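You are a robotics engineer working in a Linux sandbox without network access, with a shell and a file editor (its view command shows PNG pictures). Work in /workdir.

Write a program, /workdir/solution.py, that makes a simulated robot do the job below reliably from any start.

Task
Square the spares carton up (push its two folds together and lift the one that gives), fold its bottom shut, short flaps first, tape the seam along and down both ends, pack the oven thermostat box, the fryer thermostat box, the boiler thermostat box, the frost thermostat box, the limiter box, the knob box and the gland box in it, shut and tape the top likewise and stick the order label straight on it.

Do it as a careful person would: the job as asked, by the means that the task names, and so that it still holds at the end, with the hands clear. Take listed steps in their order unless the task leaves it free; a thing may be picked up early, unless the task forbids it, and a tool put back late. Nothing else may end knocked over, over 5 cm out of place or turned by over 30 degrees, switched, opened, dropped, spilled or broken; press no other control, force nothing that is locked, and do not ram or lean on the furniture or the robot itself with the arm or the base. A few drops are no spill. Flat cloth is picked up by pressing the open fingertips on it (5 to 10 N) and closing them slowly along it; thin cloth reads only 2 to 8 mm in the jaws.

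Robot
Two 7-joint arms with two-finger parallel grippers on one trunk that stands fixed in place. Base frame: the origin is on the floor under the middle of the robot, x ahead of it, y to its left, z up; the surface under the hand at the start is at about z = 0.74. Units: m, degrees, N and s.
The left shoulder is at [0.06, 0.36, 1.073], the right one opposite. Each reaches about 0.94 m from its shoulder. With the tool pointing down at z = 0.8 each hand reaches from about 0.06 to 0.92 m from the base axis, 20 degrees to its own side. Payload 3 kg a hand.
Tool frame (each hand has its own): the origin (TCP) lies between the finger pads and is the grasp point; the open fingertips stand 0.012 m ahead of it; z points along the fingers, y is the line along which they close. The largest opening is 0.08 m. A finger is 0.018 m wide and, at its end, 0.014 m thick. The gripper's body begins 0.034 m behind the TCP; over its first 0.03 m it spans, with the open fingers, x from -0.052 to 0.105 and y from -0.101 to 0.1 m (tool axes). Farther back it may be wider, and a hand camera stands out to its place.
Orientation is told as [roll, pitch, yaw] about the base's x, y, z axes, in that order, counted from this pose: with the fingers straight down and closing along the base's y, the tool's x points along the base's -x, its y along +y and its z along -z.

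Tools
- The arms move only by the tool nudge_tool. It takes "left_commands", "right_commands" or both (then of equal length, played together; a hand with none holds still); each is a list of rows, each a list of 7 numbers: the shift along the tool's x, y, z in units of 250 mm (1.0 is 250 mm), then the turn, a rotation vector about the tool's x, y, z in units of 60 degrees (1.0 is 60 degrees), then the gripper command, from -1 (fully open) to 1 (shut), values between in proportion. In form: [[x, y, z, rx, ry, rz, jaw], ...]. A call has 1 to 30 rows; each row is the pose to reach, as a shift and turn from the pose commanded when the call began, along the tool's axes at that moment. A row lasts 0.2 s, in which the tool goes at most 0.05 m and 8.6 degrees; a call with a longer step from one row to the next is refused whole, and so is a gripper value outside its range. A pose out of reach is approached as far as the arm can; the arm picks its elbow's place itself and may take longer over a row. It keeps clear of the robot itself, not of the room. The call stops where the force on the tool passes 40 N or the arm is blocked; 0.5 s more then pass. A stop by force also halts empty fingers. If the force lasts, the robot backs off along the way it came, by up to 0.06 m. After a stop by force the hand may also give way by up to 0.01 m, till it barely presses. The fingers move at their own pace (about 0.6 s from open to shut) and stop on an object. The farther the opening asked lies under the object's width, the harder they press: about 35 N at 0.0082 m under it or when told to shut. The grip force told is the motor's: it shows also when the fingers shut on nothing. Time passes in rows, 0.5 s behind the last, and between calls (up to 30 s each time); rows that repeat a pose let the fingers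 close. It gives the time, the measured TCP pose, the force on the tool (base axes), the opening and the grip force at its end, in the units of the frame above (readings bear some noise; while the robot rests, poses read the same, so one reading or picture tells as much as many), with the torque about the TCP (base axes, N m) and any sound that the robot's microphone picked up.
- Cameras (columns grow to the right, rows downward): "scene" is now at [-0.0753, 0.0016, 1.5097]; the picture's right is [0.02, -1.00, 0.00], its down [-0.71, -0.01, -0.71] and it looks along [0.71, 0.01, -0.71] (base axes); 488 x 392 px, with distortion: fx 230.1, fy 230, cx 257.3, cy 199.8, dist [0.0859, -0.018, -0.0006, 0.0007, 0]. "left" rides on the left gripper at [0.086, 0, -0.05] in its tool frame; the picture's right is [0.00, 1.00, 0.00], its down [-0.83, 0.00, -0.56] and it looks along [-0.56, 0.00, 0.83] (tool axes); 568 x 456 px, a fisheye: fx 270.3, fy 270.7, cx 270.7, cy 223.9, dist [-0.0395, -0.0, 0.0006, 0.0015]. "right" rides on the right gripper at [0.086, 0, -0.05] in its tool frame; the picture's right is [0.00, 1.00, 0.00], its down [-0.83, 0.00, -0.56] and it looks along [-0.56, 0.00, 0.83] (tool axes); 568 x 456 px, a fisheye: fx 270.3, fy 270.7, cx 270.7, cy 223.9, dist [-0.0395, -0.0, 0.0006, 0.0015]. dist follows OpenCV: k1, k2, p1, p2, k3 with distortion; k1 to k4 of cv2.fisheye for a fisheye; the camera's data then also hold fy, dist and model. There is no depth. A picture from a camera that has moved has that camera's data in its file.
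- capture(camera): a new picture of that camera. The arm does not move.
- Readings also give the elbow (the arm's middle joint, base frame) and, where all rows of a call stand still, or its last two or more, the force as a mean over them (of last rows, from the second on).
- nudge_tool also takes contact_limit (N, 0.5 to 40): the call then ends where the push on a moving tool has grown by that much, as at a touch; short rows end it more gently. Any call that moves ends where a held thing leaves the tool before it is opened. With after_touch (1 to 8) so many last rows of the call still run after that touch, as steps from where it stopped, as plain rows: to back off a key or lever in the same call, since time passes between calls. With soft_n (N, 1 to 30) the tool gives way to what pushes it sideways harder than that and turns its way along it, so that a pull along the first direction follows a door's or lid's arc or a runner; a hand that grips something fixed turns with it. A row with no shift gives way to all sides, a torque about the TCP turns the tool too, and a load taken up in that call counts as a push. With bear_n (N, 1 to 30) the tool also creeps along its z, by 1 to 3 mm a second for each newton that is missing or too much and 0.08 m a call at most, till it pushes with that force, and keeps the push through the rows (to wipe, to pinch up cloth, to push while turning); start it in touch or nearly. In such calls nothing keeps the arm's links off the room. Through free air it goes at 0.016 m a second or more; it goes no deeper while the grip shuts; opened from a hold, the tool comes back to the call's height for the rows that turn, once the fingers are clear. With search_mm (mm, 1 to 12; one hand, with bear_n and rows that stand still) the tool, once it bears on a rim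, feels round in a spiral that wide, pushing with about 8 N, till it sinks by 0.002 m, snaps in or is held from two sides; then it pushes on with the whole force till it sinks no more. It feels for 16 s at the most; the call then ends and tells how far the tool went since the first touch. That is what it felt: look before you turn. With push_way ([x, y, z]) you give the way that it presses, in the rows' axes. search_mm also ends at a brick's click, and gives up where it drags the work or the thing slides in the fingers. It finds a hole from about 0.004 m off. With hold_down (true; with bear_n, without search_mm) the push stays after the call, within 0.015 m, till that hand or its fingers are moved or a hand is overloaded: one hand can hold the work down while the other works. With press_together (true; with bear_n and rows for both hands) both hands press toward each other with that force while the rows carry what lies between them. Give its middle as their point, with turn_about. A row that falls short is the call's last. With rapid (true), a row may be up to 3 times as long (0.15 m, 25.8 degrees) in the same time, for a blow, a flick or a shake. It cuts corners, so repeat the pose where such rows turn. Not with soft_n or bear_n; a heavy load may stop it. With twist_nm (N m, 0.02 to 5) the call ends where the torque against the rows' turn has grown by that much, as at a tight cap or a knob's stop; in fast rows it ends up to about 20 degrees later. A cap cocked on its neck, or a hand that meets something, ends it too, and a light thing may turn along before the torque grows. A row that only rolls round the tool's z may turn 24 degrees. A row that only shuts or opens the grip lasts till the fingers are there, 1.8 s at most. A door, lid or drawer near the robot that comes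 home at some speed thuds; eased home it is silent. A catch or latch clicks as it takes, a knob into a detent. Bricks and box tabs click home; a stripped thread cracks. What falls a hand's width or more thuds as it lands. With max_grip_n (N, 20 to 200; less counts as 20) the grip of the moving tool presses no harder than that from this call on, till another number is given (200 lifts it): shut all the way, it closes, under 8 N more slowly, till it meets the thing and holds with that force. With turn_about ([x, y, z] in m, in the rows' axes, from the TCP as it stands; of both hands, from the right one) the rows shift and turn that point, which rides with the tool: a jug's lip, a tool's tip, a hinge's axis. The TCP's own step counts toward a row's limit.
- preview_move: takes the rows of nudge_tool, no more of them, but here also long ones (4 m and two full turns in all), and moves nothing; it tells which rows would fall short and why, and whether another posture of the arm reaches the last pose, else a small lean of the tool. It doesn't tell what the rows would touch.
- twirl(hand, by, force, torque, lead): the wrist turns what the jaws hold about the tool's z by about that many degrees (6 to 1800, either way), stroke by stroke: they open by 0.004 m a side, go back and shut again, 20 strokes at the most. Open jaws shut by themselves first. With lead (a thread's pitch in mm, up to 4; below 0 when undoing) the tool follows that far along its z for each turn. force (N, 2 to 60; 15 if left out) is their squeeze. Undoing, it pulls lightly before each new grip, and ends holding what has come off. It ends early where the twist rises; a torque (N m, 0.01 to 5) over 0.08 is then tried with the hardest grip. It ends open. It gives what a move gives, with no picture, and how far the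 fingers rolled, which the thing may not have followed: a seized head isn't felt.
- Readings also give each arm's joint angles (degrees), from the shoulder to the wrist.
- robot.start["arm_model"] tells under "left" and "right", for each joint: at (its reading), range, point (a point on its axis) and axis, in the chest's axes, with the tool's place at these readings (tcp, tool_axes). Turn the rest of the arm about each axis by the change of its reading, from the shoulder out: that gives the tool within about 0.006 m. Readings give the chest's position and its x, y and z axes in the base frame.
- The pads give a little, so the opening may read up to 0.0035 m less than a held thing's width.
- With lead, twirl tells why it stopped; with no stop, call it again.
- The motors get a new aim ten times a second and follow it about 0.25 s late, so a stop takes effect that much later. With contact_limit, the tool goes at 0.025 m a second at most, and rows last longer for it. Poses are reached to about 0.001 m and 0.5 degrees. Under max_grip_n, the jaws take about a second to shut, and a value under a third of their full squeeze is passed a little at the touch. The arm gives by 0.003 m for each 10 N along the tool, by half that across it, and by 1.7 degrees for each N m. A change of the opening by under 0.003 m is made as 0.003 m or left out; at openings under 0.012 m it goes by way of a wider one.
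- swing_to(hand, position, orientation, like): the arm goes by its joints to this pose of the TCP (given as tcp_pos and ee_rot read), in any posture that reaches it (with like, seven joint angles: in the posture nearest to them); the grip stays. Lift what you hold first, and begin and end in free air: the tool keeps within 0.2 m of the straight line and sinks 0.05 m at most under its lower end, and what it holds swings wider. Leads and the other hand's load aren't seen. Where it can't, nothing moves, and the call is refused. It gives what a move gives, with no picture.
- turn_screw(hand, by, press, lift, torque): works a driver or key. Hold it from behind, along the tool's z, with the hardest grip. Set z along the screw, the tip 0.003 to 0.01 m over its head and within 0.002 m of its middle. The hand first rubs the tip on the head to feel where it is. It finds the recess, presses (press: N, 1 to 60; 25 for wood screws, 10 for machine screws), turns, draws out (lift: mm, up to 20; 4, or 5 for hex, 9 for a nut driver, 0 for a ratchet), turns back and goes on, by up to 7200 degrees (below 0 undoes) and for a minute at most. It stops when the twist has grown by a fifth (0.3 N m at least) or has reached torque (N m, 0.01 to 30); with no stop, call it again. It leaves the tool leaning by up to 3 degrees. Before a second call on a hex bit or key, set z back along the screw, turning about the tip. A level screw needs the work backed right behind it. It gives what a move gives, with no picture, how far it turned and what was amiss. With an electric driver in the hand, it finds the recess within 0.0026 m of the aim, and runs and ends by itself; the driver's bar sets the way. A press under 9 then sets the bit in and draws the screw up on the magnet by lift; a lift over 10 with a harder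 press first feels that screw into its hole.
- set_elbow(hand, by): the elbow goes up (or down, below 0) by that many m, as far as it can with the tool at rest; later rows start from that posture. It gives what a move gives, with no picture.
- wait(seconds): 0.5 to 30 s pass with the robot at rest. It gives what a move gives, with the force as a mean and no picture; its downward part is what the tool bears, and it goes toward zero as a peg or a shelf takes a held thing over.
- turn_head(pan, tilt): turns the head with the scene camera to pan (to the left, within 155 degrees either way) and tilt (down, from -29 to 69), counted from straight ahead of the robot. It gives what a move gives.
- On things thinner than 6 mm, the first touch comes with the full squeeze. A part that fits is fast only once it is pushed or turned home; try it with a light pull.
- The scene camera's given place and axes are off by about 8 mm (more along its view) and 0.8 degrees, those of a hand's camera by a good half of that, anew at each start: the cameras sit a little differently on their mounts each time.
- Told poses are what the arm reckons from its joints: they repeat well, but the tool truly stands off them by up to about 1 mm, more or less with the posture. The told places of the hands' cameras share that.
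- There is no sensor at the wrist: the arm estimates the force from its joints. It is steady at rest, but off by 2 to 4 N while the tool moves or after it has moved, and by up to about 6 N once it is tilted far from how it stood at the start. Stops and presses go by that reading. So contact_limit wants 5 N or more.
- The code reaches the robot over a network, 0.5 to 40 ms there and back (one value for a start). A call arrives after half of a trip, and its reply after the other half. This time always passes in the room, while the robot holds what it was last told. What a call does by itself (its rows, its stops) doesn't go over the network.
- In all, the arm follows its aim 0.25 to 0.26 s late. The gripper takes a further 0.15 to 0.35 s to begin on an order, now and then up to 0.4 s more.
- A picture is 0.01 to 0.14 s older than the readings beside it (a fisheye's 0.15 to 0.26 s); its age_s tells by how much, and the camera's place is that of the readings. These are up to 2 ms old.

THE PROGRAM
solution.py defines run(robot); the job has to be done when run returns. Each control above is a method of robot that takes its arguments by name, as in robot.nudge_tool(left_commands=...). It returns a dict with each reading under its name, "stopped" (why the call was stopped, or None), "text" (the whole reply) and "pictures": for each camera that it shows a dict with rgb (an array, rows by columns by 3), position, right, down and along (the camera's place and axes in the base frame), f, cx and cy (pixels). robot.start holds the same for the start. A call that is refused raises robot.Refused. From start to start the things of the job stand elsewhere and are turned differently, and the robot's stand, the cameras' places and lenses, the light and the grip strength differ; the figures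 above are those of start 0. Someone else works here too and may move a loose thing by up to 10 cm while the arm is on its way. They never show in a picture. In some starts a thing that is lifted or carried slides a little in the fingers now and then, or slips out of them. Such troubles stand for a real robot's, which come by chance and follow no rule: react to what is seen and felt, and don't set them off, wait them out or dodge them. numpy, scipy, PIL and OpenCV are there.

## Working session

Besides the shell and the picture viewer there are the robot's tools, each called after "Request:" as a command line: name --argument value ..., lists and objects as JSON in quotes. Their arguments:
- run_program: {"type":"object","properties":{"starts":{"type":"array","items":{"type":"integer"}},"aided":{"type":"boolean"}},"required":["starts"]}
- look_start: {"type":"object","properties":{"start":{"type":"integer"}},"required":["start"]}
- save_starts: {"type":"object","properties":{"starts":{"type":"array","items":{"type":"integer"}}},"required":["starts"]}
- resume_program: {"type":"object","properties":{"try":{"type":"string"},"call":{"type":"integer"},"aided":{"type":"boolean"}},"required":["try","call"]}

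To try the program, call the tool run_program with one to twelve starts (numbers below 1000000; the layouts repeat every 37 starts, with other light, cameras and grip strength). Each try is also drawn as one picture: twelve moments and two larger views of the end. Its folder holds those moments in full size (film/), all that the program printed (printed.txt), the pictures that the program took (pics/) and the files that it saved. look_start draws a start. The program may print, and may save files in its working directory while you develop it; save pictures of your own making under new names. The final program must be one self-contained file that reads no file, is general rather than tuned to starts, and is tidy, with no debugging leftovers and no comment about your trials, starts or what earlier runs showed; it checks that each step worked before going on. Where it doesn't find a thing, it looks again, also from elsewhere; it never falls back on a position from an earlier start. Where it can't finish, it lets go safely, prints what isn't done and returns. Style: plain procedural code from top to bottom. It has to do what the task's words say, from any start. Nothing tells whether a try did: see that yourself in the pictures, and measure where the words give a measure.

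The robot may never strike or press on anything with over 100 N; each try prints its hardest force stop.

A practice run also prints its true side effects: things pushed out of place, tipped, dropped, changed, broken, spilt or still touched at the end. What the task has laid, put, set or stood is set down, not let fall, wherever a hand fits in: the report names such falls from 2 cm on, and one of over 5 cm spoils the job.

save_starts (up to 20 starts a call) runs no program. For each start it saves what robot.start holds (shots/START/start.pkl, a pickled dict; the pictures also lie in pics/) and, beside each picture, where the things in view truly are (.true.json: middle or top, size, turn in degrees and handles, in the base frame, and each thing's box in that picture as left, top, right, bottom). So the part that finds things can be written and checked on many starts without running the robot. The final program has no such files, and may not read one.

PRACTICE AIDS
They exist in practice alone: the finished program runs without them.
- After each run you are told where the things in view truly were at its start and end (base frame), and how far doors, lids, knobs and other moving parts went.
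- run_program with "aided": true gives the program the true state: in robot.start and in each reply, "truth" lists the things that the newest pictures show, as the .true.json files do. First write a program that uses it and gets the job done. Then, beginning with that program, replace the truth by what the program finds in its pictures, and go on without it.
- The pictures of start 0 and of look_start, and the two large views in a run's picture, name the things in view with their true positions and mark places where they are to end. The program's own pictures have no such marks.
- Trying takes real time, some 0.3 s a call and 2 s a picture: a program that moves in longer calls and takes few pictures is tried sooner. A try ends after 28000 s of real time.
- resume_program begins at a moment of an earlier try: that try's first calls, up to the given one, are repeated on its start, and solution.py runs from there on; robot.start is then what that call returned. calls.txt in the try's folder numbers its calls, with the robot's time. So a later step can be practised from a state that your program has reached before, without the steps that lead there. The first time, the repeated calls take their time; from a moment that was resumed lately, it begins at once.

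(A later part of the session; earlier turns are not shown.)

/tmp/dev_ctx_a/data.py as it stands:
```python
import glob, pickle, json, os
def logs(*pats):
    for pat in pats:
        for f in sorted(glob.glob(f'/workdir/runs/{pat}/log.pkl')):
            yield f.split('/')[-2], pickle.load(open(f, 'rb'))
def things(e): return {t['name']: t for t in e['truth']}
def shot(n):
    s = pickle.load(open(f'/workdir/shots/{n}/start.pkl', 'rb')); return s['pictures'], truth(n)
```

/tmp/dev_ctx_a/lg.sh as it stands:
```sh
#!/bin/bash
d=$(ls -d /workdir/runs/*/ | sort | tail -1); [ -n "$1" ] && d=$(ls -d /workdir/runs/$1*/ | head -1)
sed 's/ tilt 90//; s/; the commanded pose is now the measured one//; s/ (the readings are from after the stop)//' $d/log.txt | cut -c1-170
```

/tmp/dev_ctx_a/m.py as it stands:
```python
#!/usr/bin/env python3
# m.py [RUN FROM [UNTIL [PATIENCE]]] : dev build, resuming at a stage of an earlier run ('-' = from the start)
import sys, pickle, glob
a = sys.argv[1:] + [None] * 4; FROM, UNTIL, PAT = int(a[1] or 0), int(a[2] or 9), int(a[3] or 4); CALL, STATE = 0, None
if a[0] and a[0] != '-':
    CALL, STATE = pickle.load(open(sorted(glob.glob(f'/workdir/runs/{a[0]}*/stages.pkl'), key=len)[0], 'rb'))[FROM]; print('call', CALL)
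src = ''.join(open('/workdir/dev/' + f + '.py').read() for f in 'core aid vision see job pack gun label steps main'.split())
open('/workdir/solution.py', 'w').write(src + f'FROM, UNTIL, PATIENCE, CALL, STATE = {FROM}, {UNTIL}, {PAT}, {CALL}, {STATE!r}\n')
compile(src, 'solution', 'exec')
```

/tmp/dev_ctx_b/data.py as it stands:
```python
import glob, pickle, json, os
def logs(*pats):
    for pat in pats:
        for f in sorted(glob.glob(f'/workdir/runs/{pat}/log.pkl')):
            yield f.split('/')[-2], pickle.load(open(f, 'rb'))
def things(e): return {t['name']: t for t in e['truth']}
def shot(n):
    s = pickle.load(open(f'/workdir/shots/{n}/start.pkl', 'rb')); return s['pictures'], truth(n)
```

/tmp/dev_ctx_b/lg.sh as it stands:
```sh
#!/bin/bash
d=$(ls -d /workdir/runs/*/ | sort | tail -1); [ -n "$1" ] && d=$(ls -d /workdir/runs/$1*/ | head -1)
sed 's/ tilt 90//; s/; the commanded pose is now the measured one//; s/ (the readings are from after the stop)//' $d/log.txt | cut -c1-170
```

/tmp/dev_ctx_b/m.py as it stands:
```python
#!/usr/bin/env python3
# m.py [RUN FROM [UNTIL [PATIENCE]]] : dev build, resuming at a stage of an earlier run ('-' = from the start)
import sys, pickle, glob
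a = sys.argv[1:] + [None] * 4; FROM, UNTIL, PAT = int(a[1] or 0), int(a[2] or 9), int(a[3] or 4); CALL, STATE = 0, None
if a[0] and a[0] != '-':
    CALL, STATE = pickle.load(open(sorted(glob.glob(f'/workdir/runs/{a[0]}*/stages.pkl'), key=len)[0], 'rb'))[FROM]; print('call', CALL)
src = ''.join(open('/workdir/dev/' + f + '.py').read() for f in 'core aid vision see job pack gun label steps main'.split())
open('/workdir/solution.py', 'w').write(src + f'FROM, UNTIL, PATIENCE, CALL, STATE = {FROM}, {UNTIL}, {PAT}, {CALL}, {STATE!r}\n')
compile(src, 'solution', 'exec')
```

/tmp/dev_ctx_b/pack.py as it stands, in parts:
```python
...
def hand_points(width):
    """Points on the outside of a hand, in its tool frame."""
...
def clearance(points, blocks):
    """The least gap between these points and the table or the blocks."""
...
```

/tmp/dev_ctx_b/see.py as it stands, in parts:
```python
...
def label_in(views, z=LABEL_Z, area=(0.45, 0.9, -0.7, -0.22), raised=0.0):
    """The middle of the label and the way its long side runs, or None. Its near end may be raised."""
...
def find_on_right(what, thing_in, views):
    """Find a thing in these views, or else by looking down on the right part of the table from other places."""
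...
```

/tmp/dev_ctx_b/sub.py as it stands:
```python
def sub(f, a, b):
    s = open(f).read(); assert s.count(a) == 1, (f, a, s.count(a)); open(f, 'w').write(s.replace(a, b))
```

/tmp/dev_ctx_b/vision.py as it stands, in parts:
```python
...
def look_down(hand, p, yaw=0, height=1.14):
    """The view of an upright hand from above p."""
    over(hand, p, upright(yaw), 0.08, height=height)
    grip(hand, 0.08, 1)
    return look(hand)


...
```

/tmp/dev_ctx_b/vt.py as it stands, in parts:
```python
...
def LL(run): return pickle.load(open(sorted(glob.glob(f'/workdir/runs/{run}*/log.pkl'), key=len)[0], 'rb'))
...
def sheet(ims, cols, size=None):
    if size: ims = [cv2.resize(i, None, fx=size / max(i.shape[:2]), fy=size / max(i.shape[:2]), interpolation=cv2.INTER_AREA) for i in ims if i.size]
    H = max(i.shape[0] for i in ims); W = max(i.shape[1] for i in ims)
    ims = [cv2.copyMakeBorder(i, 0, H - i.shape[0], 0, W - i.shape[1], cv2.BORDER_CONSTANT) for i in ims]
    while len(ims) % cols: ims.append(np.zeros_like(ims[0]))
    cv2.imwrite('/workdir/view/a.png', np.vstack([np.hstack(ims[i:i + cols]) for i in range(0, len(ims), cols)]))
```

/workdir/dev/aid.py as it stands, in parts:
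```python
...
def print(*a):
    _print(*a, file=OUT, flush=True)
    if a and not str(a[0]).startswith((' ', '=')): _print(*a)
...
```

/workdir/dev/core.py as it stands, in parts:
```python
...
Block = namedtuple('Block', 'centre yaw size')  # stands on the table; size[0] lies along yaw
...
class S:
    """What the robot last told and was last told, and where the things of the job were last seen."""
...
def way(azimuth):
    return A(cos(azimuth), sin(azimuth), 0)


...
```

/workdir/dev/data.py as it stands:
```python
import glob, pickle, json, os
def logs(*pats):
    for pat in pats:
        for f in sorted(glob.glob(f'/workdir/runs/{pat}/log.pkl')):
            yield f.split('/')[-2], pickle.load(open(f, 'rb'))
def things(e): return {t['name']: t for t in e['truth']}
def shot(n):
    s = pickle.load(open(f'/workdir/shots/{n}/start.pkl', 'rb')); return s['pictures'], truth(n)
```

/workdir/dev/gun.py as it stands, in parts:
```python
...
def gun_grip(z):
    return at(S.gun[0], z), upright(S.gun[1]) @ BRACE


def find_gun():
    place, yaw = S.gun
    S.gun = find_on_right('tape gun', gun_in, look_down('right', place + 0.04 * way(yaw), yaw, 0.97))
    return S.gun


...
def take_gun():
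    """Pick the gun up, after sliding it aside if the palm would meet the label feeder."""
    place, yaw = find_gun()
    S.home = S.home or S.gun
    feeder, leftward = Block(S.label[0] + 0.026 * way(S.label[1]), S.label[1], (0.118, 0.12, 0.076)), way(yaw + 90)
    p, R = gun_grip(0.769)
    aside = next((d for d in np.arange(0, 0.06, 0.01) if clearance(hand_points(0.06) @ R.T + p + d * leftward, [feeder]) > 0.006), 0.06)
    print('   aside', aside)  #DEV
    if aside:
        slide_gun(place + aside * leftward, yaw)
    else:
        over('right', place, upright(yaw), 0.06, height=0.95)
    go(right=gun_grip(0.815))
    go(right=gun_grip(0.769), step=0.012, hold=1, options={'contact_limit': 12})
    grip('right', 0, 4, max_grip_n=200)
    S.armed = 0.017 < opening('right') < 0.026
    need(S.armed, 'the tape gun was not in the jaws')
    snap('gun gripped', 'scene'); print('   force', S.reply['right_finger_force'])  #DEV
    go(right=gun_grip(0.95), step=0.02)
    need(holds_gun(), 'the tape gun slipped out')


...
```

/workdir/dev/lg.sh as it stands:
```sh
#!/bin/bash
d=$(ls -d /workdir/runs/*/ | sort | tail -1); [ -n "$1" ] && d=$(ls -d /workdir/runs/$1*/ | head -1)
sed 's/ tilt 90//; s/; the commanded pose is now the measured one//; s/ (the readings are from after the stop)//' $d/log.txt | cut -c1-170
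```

```bash
cd /workdir/dev; ./lg.sh 108_start9 | cut -c1-150 | head -90; python3 lv.py 108_start9 1 3 list
```

```text
== 7 tape the top call 401 t 815
   carton [10 -1] 88.6 sk1 0.81 err [0 1] -0.4
   turned F [2 -2 0] [2 1 2] lag [-0 -0 -0] [-1 1 1] th=90 ltf=87 rtf=86 ftf=43 btf=35 [634 154 792] 0.0
   carton [-1 -0] -0.4 sk-1 0.93 err [0 0] -0.4
   gun [663 -245] 0.4 0.97 err [1 -2] 0.4
   aside 0.0
   gun gripped [-41 18 -1] 0.0 0 0.022
   force 20.9
take_gun: stopped in row 5 (right hand): the held thing left the tool
   TROUBLE call 422 t 848 ['take_gun:1288', 'go:162'] qL[-55 35 37 105 50 86 49] qR[ 9 27  1 125 -19 10 27]
   gun [662 -261] 4.2 0.97 err [2 -1] 0.2
   aside 0.0
take_gun: stopped in row 5 (right hand): the force on the tool changed by as much as was asked; the commanded pose now lies on the row's line, as far 
   TROUBLE call 433 t 862 ['take_gun:1283', 'go:162'] qL[-56 36 36 102 49 89 50] qR[ 12 36 -4 124 -14  1 19]
   settle right False [-0 2 1]
   gun [663 -261] 4.3 0.97 err [2 -1] 0.3
   aside 0.0
take_gun: stopped in row 5 (right hand): the force on the tool changed by as much as was asked; the commanded pose now lies on the row's line, as far 
   TROUBLE call 445 t 877 ['take_gun:1283', 'go:162'] qL[-57 37 35 98 47 92 51] qR[ 13 36 -5 124 -9  1 15]
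   settle right False [-0 2 0]
tape_seam: stopped in row 5 (right hand): the force on the tool changed by as much as was asked; the commanded pose now lies on the row's line, as far
   TROUBLE call 451 t 883 ['tape_seam:1553'] qL[-58 39 34 94 46 95 52] qR[ 11  7 -1 128 -6 26 10]
   gun [663 -261] 4.3 0.98 err [2 -1] 0.3
   carton [-0 0] -0.1 sk-1 0.92 err [0 1] -0.1
   gun [663 -245] 0.5 0.97 err [2 -2] 0.5
   aside 0.0
   gun gripped [-40 18 1] 0.0 0 0.022
   force 20.9
   [154. -52.] [3. 0.] 0.022 [ 0.5  0.1 -0.1]  | 17 64 7 48 73 62 71
   slide [1 2] 0.82
   gun start [-39 17 1] -9.0 90 0.022
   settle left (array([ -8.,  13.,  41., 122., -12.,  49.,  39.]), array([ 31.,  10.,   0., 123.,  -0.,  48.,  31.])) [-0 -1 3]
   [154. -52.] [3. 0.] 0.022 [ 0.5  0.1 -0.1]  | 17 65 7 48 73 62 71
   [119. -52.] [3. 0.] 0.0226 [-1.4  1.4 -1.1] rip | 18 54 6 66 79 59 62
   [107.  -8.] [3. 0.] 0.0239 [-1.6  1.3 -1.2] rip | 18 48 6 70 78 59 64
   [112.   7.] [10.  0.] 0.022 [ 0.2  0.1 -5.5] rip | 17 42 8 78 81 56 56
   [54.  7.] [10.  0.] 0.022 [ 0.4 -0.2 -5.5] rip, rip | 17 32 10 93 86 53 49
   [-116.    7.] [10.  0.] 0.022 [ 0.1  0.9 -5.6] rip, rip, rip | 18 9 16 126 102 49 36
   [-142.    1.] [96.  0.] 0.022 [ 0.8  0.4 -0.5]  | 30 26 18 154 156 88 -102
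   [-142.   -6.] [96.  0.] 0.022 [ 0.4  0.3 -0.4]  | 30 28 18 154 155 88 -103
   [-138.   -6.] [96.  0.] 0.022 [ 0.9  0.5 -0.2]  | 30 28 17 153 155 88 -103
   [-136.   -6.] [96.  0.] 0.022 [ 1.8  0.5 -0.3] rip | 30 28 17 153 154 88 -102
   [-136.  -35.] [96.  0.] 0.022 [ 1.6 -0.1  0.1] rip | 31 34 16 151 153 91 -105
   [-136.  -49.] [96.  0.] 0.022 [ 1.6  0.1 -0.1] rip | 31 37 15 149 152 92 -106
   [-137.  -51.] [62.  0.] 0.022 [ 0.9 -0.1 -0.3]  | 24 12 23 151 151 63 -59
   [-137.  -52.] [48.  0.] 0.022 [ 0.1  0.3 -0. ]  | 21 8 24 147 142 54 -36
   [-137.  -52.] [44.  0.] 0.0223 [-0.  -0.5 -0.3]  | 21 7 23 145 139 52 -30
   [-137.  -53.] [40.  0.] 0.0223 [ 0.2 -0.2  0.3] snap | 20 7 23 143 136 51 -23
   [-184.  -53.] [40.  0.] 0.0223 [ 0.4 -0.2  0.2]  | 22 3 25 149 142 51 -25
   [-169.   30.] [8. 0.] 0.022 [ 0.6  0.  -0.1]  | 17 1 20 132 104 48 39
   taped F [1 -1 -1] [0 -0 -3] lag [-0 0 1] [-0 -0 0] th=90 ltf=90 ftf=90 btf=90 [634 154 792] 0.0
   whole True
   gun back [-43 18 0] 0.0 1 0.022
   gun [664 -245] 0.4 1.00 err [1 -1] 0.4
   carton [-1 -0] -0.5 sk-0 0.88 err [-0 0] -0.5
   seam 1.0 [array([0.85, 0.87, 0.61], dtype=float32), array([0.84, 0.86, 0.6 ], dtype=float32)]
== 8 stick the label on call 527 t 1024
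The carton is packed, taped and labelled.
0:l/find_carton 1:r/find_carton 2:s/turned 3:l/find_carton 4:r/find_carton 5:r/find_gun 6:s/gun gripped 7:s/trouble 8:r/find_gun 9:s/trouble 10:r/find_gun 11:s/trouble 12:s/trouble 13:r/find_gun 14:l/find_carton 15:r/find_carton 16:r/find_gun 17:s/gun gripped 18:l/tape 19:s/taped 20:s/gun back 21:r/find_gun 22:l/far 23:l/near 24:l/find_carton 25:r/find_carton
```

```bash
cd /workdir/dev; python3 - <<'E'
exec(open('/workdir/dev/vt.py').read())
L=LL('108_start9')
def im(i,crop=None,s=1):
    x=L[i]['pic']['rgb'][...,::-1]
    if crop: x=x[crop[1]:crop[3],crop[0]:crop[2]]
    x=cv2.resize(x,None,fx=s,fy=s,interpolation=cv2.INTER_CUBIC); return np.clip(255*(x/255.)**0.7,0,255).astype(np.uint8)
sheet([im(8),im(9,(260,130,420,260),3.5),im(22,(150,100,440,330),1.95),im(23,(130,100,420,330),1.95)],2)
print(L[9]['pose']['right'][0]); print([ (t['name'],t.get('centre'),t.get('size')) for t in L[8]['truth']])
E
```

```text
[ 0.663 -0.261  0.778]
[('spares carton', [0.634, 0.154, 0.792], [0.24, 0.101, 0.004]), ('knob box', [0.651, 0.038, 0.807], [0.048, 0.05, 0.042]), ('gland box', [0.652, 0.099, 0.801], [0.046, 0.06, 0.03]), ('order label', [0.725, -0.385, 0.815], [0.076, 0.114, 0.0]), ('red tape gun', [0.701, -0.24, 0.769], [0.307, 0.125, 0.058]), ('label feeder', [0.751, -0.385, 0.777], [0.12, 0.118, 0.075]), ('spares carton back top flap', [0.634, 0.005, 0.879], None), ('spares carton back wall', [0.634, -0.019, 0.792], None), ('spares carton front top flap', [0.634, 0.125, 0.875], None), ('spares carton right top flap', [0.713, 0.067, 0.842], None), ('spares carton right wall', [0.756, 0.067, 0.792], None), ('spares carton left top flap', [0.555, 0.068, 0.842], None), ('spares carton left wall', [0.512, 0.068, 0.792], None)]
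```

View /workdir/view/a.png

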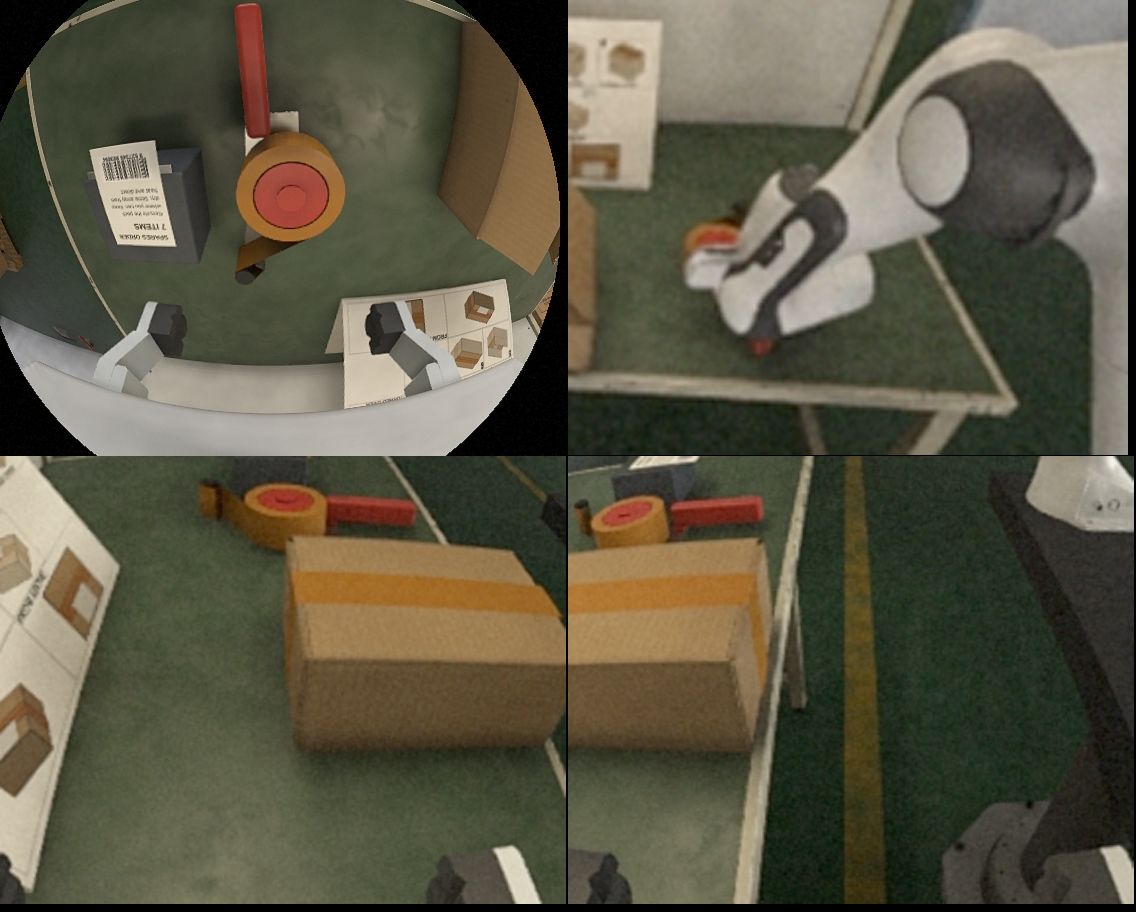

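```bash
cd /workdir/dev; python3 lv.py 107_start9 1 3 list | tr ' ' '\n' | tail -22 | tr '\n' ' '; echo; python3 lv.py 092_start14 1 3 list | tr ' ' '\n' | tail -16 | tr '\n' ' '; echo;  python3 lv.py 093_start14 1 3 list | tr ' ' '\n' | tail -16 | tr '\n' ' '
```

```text
107:s/trouble 108:s/gun back 109:r/find_gun 110:l/find_carton 111:r/find_carton 112:r/find_gun 113:s/gun gripped 114:s/trouble 115:l/find_carton 116:r/find_carton 117:r/find_gun 118:r/find_on_right 119:r/find_on_right 120:r/find_on_right 121:s/trouble 122:r/find_gun 123:r/find_on_right 124:r/find_on_right 125:r/find_on_right 126:s/trouble 
83:r/take_gun 84:s/gun gripped 85:s/trouble 86:l/find_carton 87:r/find_carton 88:r/take_gun 89:r/find_on_right 90:r/find_on_right 91:r/find_on_right 92:s/trouble 93:r/take_gun 94:r/find_on_right 95:r/find_on_right 96:r/find_on_right 97:s/trouble 
0:s/up 1:s/0.25 2:s/0.5 3:s/0.75 4:s/1 5:s/trouble 
```

```bash
cd /workdir/dev; python3 - <<'E'
exec(open('/workdir/dev/vt.py').read())
def im(L,i,crop=None,s=1):
    x=L[i]['pic']['rgb'][...,::-1]
    if crop: x=x[crop[1]:crop[3],crop[0]:crop[2]]
    x=cv2.resize(x,None,fx=s,fy=s,interpolation=cv2.INTER_CUBIC); return np.clip(255*(x/255.)**0.7,0,255).astype(np.uint8)
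L=LL('107_start9'); M=LL('092_start14')
sheet([im(L,117,(130,0,420,300),1.5),im(L,115,(130,60,420,360),1.5),im(L,116,(130,60,420,360),1.5),im(M,90,(130,60,420,360),1.5),im(M,86,(130,60,420,360),1.5),im(M,92,(220,100,365,250),3)],3)
for e in (L[117],M[90]): print([t for t in e['truth'] if 'gun' in t['name']])
E
```

```text
[{'name': 'red tape gun', 'centre': [0.703, -0.296, 0.786], 'size': [0.307, 0.125, 0.058], 'yaw': 4.0, 'tilt': 90, 'foot_top_z': [0.706, 0.865], 'handles': [[0.613, -0.302, 0.758]]}]
[]
```

View /workdir/view/a.png

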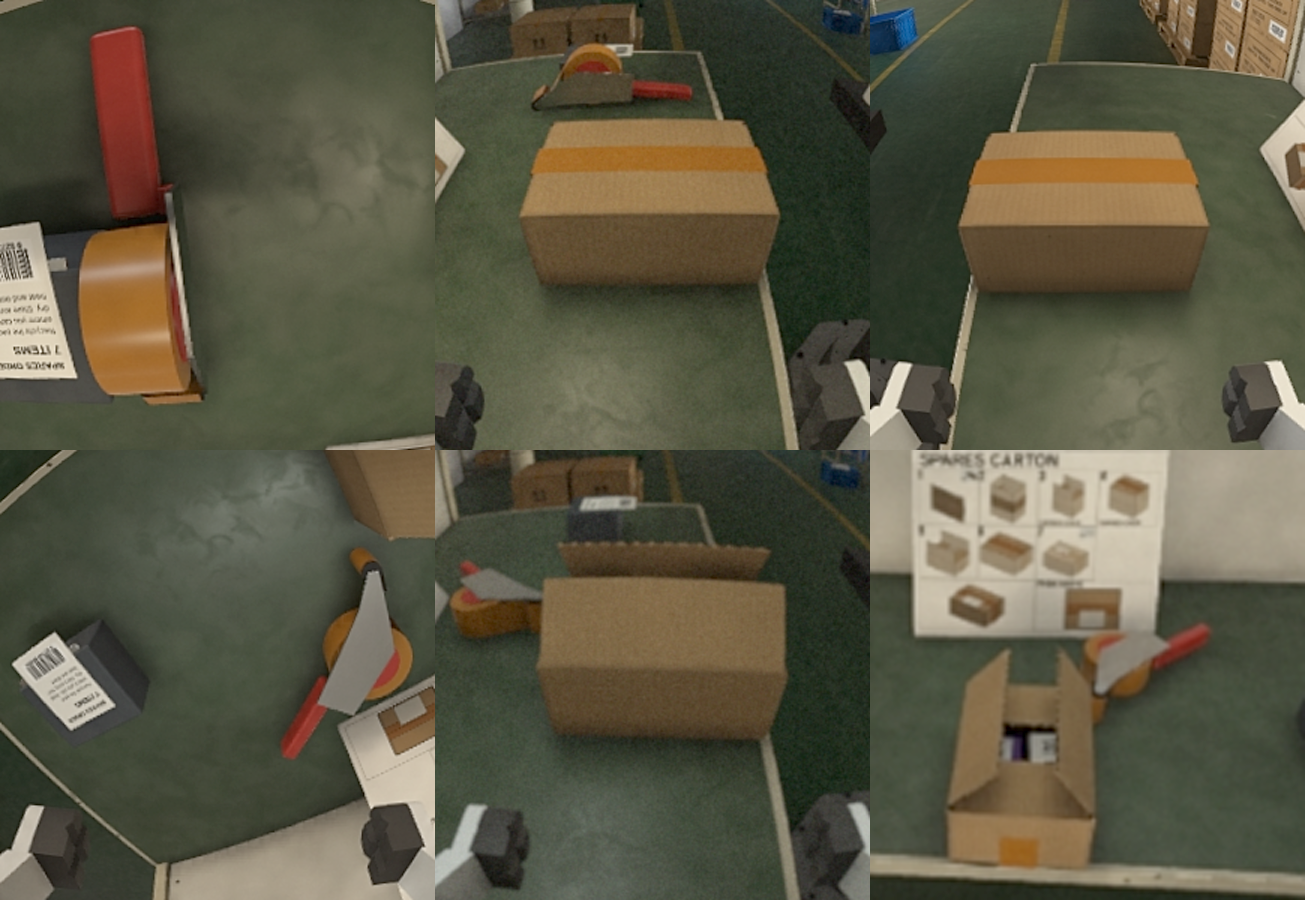

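```bash
cd /workdir/dev; PYTHONPATH=. python3 - <<'E'
from sub import sub
sub('gun.py', """    S.gun = find_on_right('tape gun', gun_in, look_down('right', place + 0.04 * way(yaw), yaw, 0.97))
""", """    views = look_down('right', place + 0.04 * way(yaw), yaw, 0.97)
    S.gun, S.label = find_on_right('tape gun', gun_in, views), label_in(views) or S.label
""")
sub('gun.py', """    feeder, leftward = Block(S.label[0] + 0.026 * way(S.label[1]), S.label[1], (0.118, 0.12, 0.076)), way(yaw + 90)
    p, R = gun_grip(0.769)
    aside = next((d for d in np.arange(0, 0.06, 0.01) if clearance(hand_points(0.06) @ R.T + p + d * leftward, [feeder]) > 0.006), 0.06)
""", """    (p, R), leftward = gun_grip(0.769), way(yaw + 90)
    aside = next((d for d in np.arange(0, 0.06, 0.01) if clearance(hand_points(0.06) @ R.T + p + d * leftward, feeder()) > 0.006), 0.06)
""")
sub('gun.py', """def find_gun():
""", '''def feeder():
    """The label feeder, and the label that stands out from it."""
    middle, heading = S.label
    return [Block(middle + 0.026 * way(heading), heading, (0.118, 0.12, 0.076)), Block(middle, heading, (0.114, 0.076, 0.076))]


def find_gun():
''')
E
./m.py - 0 9 4
```

```text
(no output)
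```

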